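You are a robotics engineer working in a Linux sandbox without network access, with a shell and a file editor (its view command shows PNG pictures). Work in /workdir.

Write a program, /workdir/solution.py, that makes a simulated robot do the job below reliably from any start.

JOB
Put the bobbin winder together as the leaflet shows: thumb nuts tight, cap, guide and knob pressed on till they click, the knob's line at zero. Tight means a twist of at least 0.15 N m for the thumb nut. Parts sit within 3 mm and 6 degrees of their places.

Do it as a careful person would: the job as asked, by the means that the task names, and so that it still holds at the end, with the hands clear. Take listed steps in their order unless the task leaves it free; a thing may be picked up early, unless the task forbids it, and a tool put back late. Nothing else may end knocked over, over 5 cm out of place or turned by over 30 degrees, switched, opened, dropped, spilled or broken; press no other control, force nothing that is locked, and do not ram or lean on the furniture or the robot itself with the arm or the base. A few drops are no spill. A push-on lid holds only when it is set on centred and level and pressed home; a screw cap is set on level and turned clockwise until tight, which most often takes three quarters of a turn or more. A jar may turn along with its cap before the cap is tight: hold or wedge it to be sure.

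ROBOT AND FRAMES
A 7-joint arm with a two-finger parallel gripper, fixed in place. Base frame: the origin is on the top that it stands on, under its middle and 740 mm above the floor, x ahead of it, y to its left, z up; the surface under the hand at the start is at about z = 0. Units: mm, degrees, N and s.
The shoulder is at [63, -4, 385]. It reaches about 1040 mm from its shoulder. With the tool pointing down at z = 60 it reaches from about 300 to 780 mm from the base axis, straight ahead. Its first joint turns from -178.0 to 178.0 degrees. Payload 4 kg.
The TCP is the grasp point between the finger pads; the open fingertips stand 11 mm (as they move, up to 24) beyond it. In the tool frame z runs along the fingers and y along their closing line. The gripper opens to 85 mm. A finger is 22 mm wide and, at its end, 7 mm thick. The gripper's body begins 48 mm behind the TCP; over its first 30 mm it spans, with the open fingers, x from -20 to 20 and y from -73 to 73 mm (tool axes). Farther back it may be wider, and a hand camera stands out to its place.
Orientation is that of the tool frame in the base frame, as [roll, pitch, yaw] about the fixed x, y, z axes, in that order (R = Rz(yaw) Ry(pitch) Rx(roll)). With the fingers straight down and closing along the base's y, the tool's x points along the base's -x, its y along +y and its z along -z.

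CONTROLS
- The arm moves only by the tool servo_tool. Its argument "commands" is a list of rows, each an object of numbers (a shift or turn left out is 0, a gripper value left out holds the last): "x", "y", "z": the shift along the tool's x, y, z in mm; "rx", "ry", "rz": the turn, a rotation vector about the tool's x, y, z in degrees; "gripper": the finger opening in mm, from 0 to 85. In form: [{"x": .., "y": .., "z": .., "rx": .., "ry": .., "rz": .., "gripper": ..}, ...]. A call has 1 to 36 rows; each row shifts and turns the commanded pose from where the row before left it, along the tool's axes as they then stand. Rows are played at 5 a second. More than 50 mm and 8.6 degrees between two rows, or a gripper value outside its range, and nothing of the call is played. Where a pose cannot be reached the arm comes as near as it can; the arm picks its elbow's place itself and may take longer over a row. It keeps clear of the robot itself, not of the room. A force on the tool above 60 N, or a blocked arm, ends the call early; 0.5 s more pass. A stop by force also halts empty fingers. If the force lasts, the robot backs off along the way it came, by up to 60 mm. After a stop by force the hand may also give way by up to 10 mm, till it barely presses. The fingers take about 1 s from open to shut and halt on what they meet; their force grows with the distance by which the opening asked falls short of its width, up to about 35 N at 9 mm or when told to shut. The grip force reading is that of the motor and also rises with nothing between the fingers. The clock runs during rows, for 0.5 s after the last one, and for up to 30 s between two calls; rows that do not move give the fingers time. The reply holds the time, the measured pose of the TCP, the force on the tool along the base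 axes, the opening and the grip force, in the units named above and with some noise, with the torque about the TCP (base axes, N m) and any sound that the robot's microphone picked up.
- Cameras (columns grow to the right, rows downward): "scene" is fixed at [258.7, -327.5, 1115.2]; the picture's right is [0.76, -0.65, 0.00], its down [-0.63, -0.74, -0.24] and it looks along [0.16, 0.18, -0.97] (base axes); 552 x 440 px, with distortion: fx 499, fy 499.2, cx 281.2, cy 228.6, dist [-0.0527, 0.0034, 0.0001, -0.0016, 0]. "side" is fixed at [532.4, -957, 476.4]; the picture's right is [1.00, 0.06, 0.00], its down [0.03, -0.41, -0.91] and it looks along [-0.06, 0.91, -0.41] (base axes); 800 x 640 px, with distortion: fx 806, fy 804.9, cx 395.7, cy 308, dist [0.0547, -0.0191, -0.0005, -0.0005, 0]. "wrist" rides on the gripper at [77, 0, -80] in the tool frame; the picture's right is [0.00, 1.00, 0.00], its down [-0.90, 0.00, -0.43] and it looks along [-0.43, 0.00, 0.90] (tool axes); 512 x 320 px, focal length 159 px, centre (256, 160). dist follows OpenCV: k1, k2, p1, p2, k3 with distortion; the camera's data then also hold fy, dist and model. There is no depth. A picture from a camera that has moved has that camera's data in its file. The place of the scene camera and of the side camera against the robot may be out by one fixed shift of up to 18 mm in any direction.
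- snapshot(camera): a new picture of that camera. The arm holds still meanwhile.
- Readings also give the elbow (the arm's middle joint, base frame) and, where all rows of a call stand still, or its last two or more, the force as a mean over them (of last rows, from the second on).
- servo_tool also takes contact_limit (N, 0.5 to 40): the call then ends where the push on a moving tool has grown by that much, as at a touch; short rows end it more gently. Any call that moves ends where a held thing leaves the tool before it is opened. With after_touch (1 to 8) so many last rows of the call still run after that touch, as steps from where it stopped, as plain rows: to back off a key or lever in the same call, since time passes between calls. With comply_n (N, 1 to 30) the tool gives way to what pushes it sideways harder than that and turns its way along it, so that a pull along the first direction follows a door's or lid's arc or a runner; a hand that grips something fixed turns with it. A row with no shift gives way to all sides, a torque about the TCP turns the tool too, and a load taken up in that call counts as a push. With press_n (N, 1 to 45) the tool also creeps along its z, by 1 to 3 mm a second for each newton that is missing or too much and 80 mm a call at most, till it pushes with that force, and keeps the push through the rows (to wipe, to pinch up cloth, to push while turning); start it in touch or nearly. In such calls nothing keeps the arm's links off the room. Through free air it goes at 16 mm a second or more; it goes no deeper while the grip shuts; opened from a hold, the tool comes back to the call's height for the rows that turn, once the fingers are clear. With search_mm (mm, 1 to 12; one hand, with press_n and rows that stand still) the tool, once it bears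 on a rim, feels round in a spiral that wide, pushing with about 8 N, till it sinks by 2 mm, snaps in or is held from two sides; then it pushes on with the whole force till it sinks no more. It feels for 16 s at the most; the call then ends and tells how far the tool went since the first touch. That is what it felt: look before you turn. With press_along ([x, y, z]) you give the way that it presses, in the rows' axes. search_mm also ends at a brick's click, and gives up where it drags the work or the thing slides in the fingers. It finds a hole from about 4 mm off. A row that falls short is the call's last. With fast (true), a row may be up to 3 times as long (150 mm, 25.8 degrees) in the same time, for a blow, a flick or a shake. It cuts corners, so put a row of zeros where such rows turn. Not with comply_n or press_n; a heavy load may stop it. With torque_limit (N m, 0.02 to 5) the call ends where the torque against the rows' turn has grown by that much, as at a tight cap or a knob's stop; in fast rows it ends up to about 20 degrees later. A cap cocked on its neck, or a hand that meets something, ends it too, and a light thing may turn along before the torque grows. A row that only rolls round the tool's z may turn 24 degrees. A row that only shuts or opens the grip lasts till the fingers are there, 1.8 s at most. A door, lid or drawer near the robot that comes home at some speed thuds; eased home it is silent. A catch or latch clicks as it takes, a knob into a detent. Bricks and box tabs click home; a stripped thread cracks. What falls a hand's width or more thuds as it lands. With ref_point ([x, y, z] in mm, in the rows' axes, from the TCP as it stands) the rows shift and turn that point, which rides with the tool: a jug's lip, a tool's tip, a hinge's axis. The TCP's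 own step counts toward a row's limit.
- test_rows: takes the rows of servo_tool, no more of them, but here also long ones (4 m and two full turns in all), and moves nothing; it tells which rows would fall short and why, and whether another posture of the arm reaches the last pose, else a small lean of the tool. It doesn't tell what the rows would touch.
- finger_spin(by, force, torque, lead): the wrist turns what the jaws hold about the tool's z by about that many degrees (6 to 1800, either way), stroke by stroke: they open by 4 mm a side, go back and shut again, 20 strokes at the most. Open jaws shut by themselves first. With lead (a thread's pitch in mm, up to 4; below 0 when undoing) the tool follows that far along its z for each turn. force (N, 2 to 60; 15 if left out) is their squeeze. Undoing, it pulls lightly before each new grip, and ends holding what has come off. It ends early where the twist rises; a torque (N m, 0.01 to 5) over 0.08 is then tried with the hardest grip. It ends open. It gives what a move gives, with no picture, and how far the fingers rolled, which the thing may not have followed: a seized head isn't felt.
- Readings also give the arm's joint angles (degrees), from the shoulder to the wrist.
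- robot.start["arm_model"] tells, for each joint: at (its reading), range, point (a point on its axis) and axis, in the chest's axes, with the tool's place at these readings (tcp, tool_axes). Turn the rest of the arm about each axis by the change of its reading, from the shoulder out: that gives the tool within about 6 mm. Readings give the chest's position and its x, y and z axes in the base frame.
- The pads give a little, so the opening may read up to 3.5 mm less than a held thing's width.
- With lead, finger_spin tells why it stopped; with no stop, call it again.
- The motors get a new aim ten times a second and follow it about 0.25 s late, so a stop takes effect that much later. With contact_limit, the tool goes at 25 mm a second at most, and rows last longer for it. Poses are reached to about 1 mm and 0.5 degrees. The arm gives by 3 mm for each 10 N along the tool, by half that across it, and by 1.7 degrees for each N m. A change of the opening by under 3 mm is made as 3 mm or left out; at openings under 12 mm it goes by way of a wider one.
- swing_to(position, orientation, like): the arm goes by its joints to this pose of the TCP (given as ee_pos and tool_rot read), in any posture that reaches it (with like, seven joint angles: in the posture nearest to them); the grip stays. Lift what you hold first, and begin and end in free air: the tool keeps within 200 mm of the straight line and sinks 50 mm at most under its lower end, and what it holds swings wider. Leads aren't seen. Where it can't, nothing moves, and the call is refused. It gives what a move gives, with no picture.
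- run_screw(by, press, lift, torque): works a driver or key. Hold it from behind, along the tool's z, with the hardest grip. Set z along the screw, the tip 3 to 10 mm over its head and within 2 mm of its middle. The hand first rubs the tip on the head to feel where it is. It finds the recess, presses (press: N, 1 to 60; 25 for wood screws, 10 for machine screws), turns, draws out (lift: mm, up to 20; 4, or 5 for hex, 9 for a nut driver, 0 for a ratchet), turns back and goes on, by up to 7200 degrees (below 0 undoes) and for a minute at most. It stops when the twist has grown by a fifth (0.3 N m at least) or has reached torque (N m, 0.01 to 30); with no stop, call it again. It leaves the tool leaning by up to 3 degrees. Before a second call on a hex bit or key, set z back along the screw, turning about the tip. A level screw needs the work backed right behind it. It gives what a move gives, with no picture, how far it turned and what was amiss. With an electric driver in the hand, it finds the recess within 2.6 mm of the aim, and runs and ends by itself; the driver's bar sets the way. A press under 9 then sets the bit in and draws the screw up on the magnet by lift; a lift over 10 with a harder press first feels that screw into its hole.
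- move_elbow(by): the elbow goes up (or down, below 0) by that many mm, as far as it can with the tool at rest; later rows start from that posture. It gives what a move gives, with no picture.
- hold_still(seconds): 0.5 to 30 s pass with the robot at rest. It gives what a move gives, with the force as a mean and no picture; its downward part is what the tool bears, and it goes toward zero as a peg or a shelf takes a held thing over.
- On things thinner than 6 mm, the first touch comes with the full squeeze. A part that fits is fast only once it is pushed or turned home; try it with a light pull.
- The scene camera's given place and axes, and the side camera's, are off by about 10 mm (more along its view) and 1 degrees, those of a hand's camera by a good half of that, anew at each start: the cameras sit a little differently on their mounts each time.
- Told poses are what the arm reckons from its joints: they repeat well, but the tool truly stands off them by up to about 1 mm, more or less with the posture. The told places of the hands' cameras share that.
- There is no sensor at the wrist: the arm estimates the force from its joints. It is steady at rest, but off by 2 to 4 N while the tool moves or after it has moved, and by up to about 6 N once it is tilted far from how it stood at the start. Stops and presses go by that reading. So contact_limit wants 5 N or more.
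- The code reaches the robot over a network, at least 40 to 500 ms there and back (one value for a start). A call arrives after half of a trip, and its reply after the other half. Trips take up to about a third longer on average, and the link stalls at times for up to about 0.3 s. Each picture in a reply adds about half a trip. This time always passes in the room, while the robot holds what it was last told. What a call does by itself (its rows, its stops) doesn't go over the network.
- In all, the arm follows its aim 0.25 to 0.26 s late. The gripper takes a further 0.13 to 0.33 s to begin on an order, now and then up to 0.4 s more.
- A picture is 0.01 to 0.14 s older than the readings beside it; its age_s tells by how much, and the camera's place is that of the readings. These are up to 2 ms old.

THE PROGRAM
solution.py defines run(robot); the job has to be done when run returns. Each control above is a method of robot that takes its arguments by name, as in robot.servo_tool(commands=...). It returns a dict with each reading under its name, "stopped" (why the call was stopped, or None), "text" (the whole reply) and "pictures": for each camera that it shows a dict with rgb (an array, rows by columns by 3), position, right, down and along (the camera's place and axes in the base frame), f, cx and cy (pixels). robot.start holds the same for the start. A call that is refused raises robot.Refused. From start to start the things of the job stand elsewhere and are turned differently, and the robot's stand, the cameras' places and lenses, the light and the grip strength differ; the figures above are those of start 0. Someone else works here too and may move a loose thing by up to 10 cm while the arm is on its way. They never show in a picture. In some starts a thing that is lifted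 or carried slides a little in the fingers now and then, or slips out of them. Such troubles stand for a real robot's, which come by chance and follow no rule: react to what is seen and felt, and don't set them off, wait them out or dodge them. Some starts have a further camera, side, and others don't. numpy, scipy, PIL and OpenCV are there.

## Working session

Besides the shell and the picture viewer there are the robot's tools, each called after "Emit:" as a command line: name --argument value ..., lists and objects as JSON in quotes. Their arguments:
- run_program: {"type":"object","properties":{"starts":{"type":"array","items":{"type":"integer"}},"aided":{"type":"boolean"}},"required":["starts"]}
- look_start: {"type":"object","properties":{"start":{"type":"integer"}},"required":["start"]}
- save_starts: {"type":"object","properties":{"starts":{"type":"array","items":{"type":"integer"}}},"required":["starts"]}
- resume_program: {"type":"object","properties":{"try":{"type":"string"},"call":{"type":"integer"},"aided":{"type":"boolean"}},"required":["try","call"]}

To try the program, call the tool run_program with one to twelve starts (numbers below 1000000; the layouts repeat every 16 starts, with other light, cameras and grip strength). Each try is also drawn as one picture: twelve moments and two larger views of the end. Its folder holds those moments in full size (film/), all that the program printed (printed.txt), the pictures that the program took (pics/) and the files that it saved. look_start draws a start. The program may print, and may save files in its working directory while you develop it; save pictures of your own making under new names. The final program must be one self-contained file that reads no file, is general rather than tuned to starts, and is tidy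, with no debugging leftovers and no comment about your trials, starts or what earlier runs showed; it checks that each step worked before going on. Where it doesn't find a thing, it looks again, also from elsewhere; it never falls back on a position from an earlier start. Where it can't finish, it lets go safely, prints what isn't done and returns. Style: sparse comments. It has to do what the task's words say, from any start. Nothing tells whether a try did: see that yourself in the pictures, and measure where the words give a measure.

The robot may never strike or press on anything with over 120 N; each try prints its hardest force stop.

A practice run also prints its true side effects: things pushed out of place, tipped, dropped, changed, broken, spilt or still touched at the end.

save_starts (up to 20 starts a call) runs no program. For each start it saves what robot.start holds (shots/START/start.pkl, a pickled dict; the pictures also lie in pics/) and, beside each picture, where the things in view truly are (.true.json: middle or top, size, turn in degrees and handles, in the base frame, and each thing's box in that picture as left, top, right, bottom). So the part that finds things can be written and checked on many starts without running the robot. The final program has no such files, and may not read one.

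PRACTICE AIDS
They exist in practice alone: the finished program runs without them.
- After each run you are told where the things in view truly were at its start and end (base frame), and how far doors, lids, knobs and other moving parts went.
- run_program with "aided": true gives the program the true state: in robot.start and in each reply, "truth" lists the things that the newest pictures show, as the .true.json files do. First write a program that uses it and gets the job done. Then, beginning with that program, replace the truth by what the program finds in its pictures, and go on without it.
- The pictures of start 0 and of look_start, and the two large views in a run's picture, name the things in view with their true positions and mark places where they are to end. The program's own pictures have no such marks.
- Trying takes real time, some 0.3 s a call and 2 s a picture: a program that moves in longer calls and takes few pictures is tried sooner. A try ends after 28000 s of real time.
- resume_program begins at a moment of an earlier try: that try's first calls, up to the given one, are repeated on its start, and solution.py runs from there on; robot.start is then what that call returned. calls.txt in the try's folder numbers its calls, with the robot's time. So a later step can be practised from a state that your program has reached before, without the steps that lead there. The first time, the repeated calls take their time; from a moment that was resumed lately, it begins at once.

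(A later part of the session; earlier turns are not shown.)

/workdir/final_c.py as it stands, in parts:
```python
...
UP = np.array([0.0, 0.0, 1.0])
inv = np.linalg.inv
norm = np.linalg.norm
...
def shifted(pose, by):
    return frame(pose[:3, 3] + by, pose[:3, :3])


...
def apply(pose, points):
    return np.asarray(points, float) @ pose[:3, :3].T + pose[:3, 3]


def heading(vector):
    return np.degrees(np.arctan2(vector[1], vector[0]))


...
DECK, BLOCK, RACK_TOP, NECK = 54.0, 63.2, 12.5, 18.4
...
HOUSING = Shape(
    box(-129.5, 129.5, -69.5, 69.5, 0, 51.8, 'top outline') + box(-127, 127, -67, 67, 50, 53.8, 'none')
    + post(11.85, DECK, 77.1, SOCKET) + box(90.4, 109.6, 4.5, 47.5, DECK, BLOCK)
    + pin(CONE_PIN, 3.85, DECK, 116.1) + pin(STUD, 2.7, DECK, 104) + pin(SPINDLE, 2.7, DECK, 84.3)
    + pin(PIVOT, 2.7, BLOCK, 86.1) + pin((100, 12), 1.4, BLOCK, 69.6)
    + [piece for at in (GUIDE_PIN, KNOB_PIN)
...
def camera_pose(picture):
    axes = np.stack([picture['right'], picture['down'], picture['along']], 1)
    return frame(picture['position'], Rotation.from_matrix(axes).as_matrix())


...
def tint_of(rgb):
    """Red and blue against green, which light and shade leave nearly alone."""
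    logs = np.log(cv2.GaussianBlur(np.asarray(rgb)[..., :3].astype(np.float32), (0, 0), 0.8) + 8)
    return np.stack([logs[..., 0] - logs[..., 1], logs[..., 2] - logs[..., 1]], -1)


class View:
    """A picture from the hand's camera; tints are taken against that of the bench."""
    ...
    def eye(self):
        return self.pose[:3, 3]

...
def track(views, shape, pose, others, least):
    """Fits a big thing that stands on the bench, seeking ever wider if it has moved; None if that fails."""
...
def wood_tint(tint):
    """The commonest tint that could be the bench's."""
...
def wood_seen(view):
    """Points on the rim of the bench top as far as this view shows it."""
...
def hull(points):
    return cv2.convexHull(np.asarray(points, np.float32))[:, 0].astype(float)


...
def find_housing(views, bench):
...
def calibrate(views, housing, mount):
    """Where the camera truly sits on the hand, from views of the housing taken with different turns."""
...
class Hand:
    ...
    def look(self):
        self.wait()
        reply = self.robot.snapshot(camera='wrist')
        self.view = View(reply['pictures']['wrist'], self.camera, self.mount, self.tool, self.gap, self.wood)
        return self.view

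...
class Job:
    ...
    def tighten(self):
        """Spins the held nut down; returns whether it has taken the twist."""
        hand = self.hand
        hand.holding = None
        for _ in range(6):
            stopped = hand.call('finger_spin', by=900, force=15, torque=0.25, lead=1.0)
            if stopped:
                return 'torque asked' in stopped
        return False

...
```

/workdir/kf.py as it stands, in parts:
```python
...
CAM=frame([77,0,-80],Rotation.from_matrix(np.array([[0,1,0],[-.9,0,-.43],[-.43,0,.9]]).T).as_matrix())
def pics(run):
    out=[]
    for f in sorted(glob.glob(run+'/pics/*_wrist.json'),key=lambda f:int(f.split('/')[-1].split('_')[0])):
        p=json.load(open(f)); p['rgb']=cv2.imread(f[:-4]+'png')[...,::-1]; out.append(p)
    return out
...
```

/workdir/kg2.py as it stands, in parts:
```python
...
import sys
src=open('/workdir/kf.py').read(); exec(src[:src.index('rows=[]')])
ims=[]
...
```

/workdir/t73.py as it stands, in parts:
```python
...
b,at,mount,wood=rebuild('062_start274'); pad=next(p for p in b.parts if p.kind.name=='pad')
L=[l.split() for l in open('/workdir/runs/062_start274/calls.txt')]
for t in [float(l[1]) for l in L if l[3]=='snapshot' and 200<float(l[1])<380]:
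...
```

```bash
cd /workdir && cat > km.py <<'EOF'
import sys
src=open('/workdir/kf.py').read(); exec(src[:src.index('rows=[]')])
run='/workdir/runs/064_start287'
P=pics(run); wood=wood_tint(tint_of(P[0]['rgb']))
mk=lambda p,m,g=85: View(p,CAM,m,camera_pose(p)@inv(CAM),g,wood)
V=[mk(p,np.eye(4)) for p in P[:26]]
high=[v for v in V[1:] if v.tool[2,3]>330]
outline=hull(np.vstack([wood_seen(v) for v in high])); H=find_housing(high,outline)
close=[v for v in V if norm(v.eye-apply(H,DECK*UP))<240][:7]
mount,H=calibrate(close,H,np.eye(4))
L=[l.split() for l in open(run+'/calls.txt')]
snaps=[float(l[1]) for l in L if l[3]=='snapshot']; print('spins',[float(l[1]) for l in L if l[3]=='finger_spin'], len(snaps),len(P))
last=None
for i,p in enumerate(P[26:],26):
    v=mk(p,mount,45)
    if norm(v.eye-apply(H,DECK*UP))>260: continue
    h=track([v],HOUSING,shifted(H,-H[2,3]*UP),[],0.55)
    if h is None: continue
    H=h; r=(H[:2,3].round(1),round(heading(H[:,0])%360,1))
    if last is None or norm(r[0]-last[0])>1.2 or abs(r[1]-last[1])>.5: print(i,snaps[min(i-1,len(snaps)-1)],r); last=r
EOF
OMP_NUM_THREADS=1 timeout 400 python km.py
```

```text
spins [585.9, 630.4, 736.6, 807.1, 846.7, 934.2, 986.1, 1288.4, 1348.7, 1412.5] 197 198
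27 234.4 (array([ 155.9, -243.9]), np.float64(182.4))
83 851.3 (array([ 159.1, -239. ]), np.float64(180.2))
```

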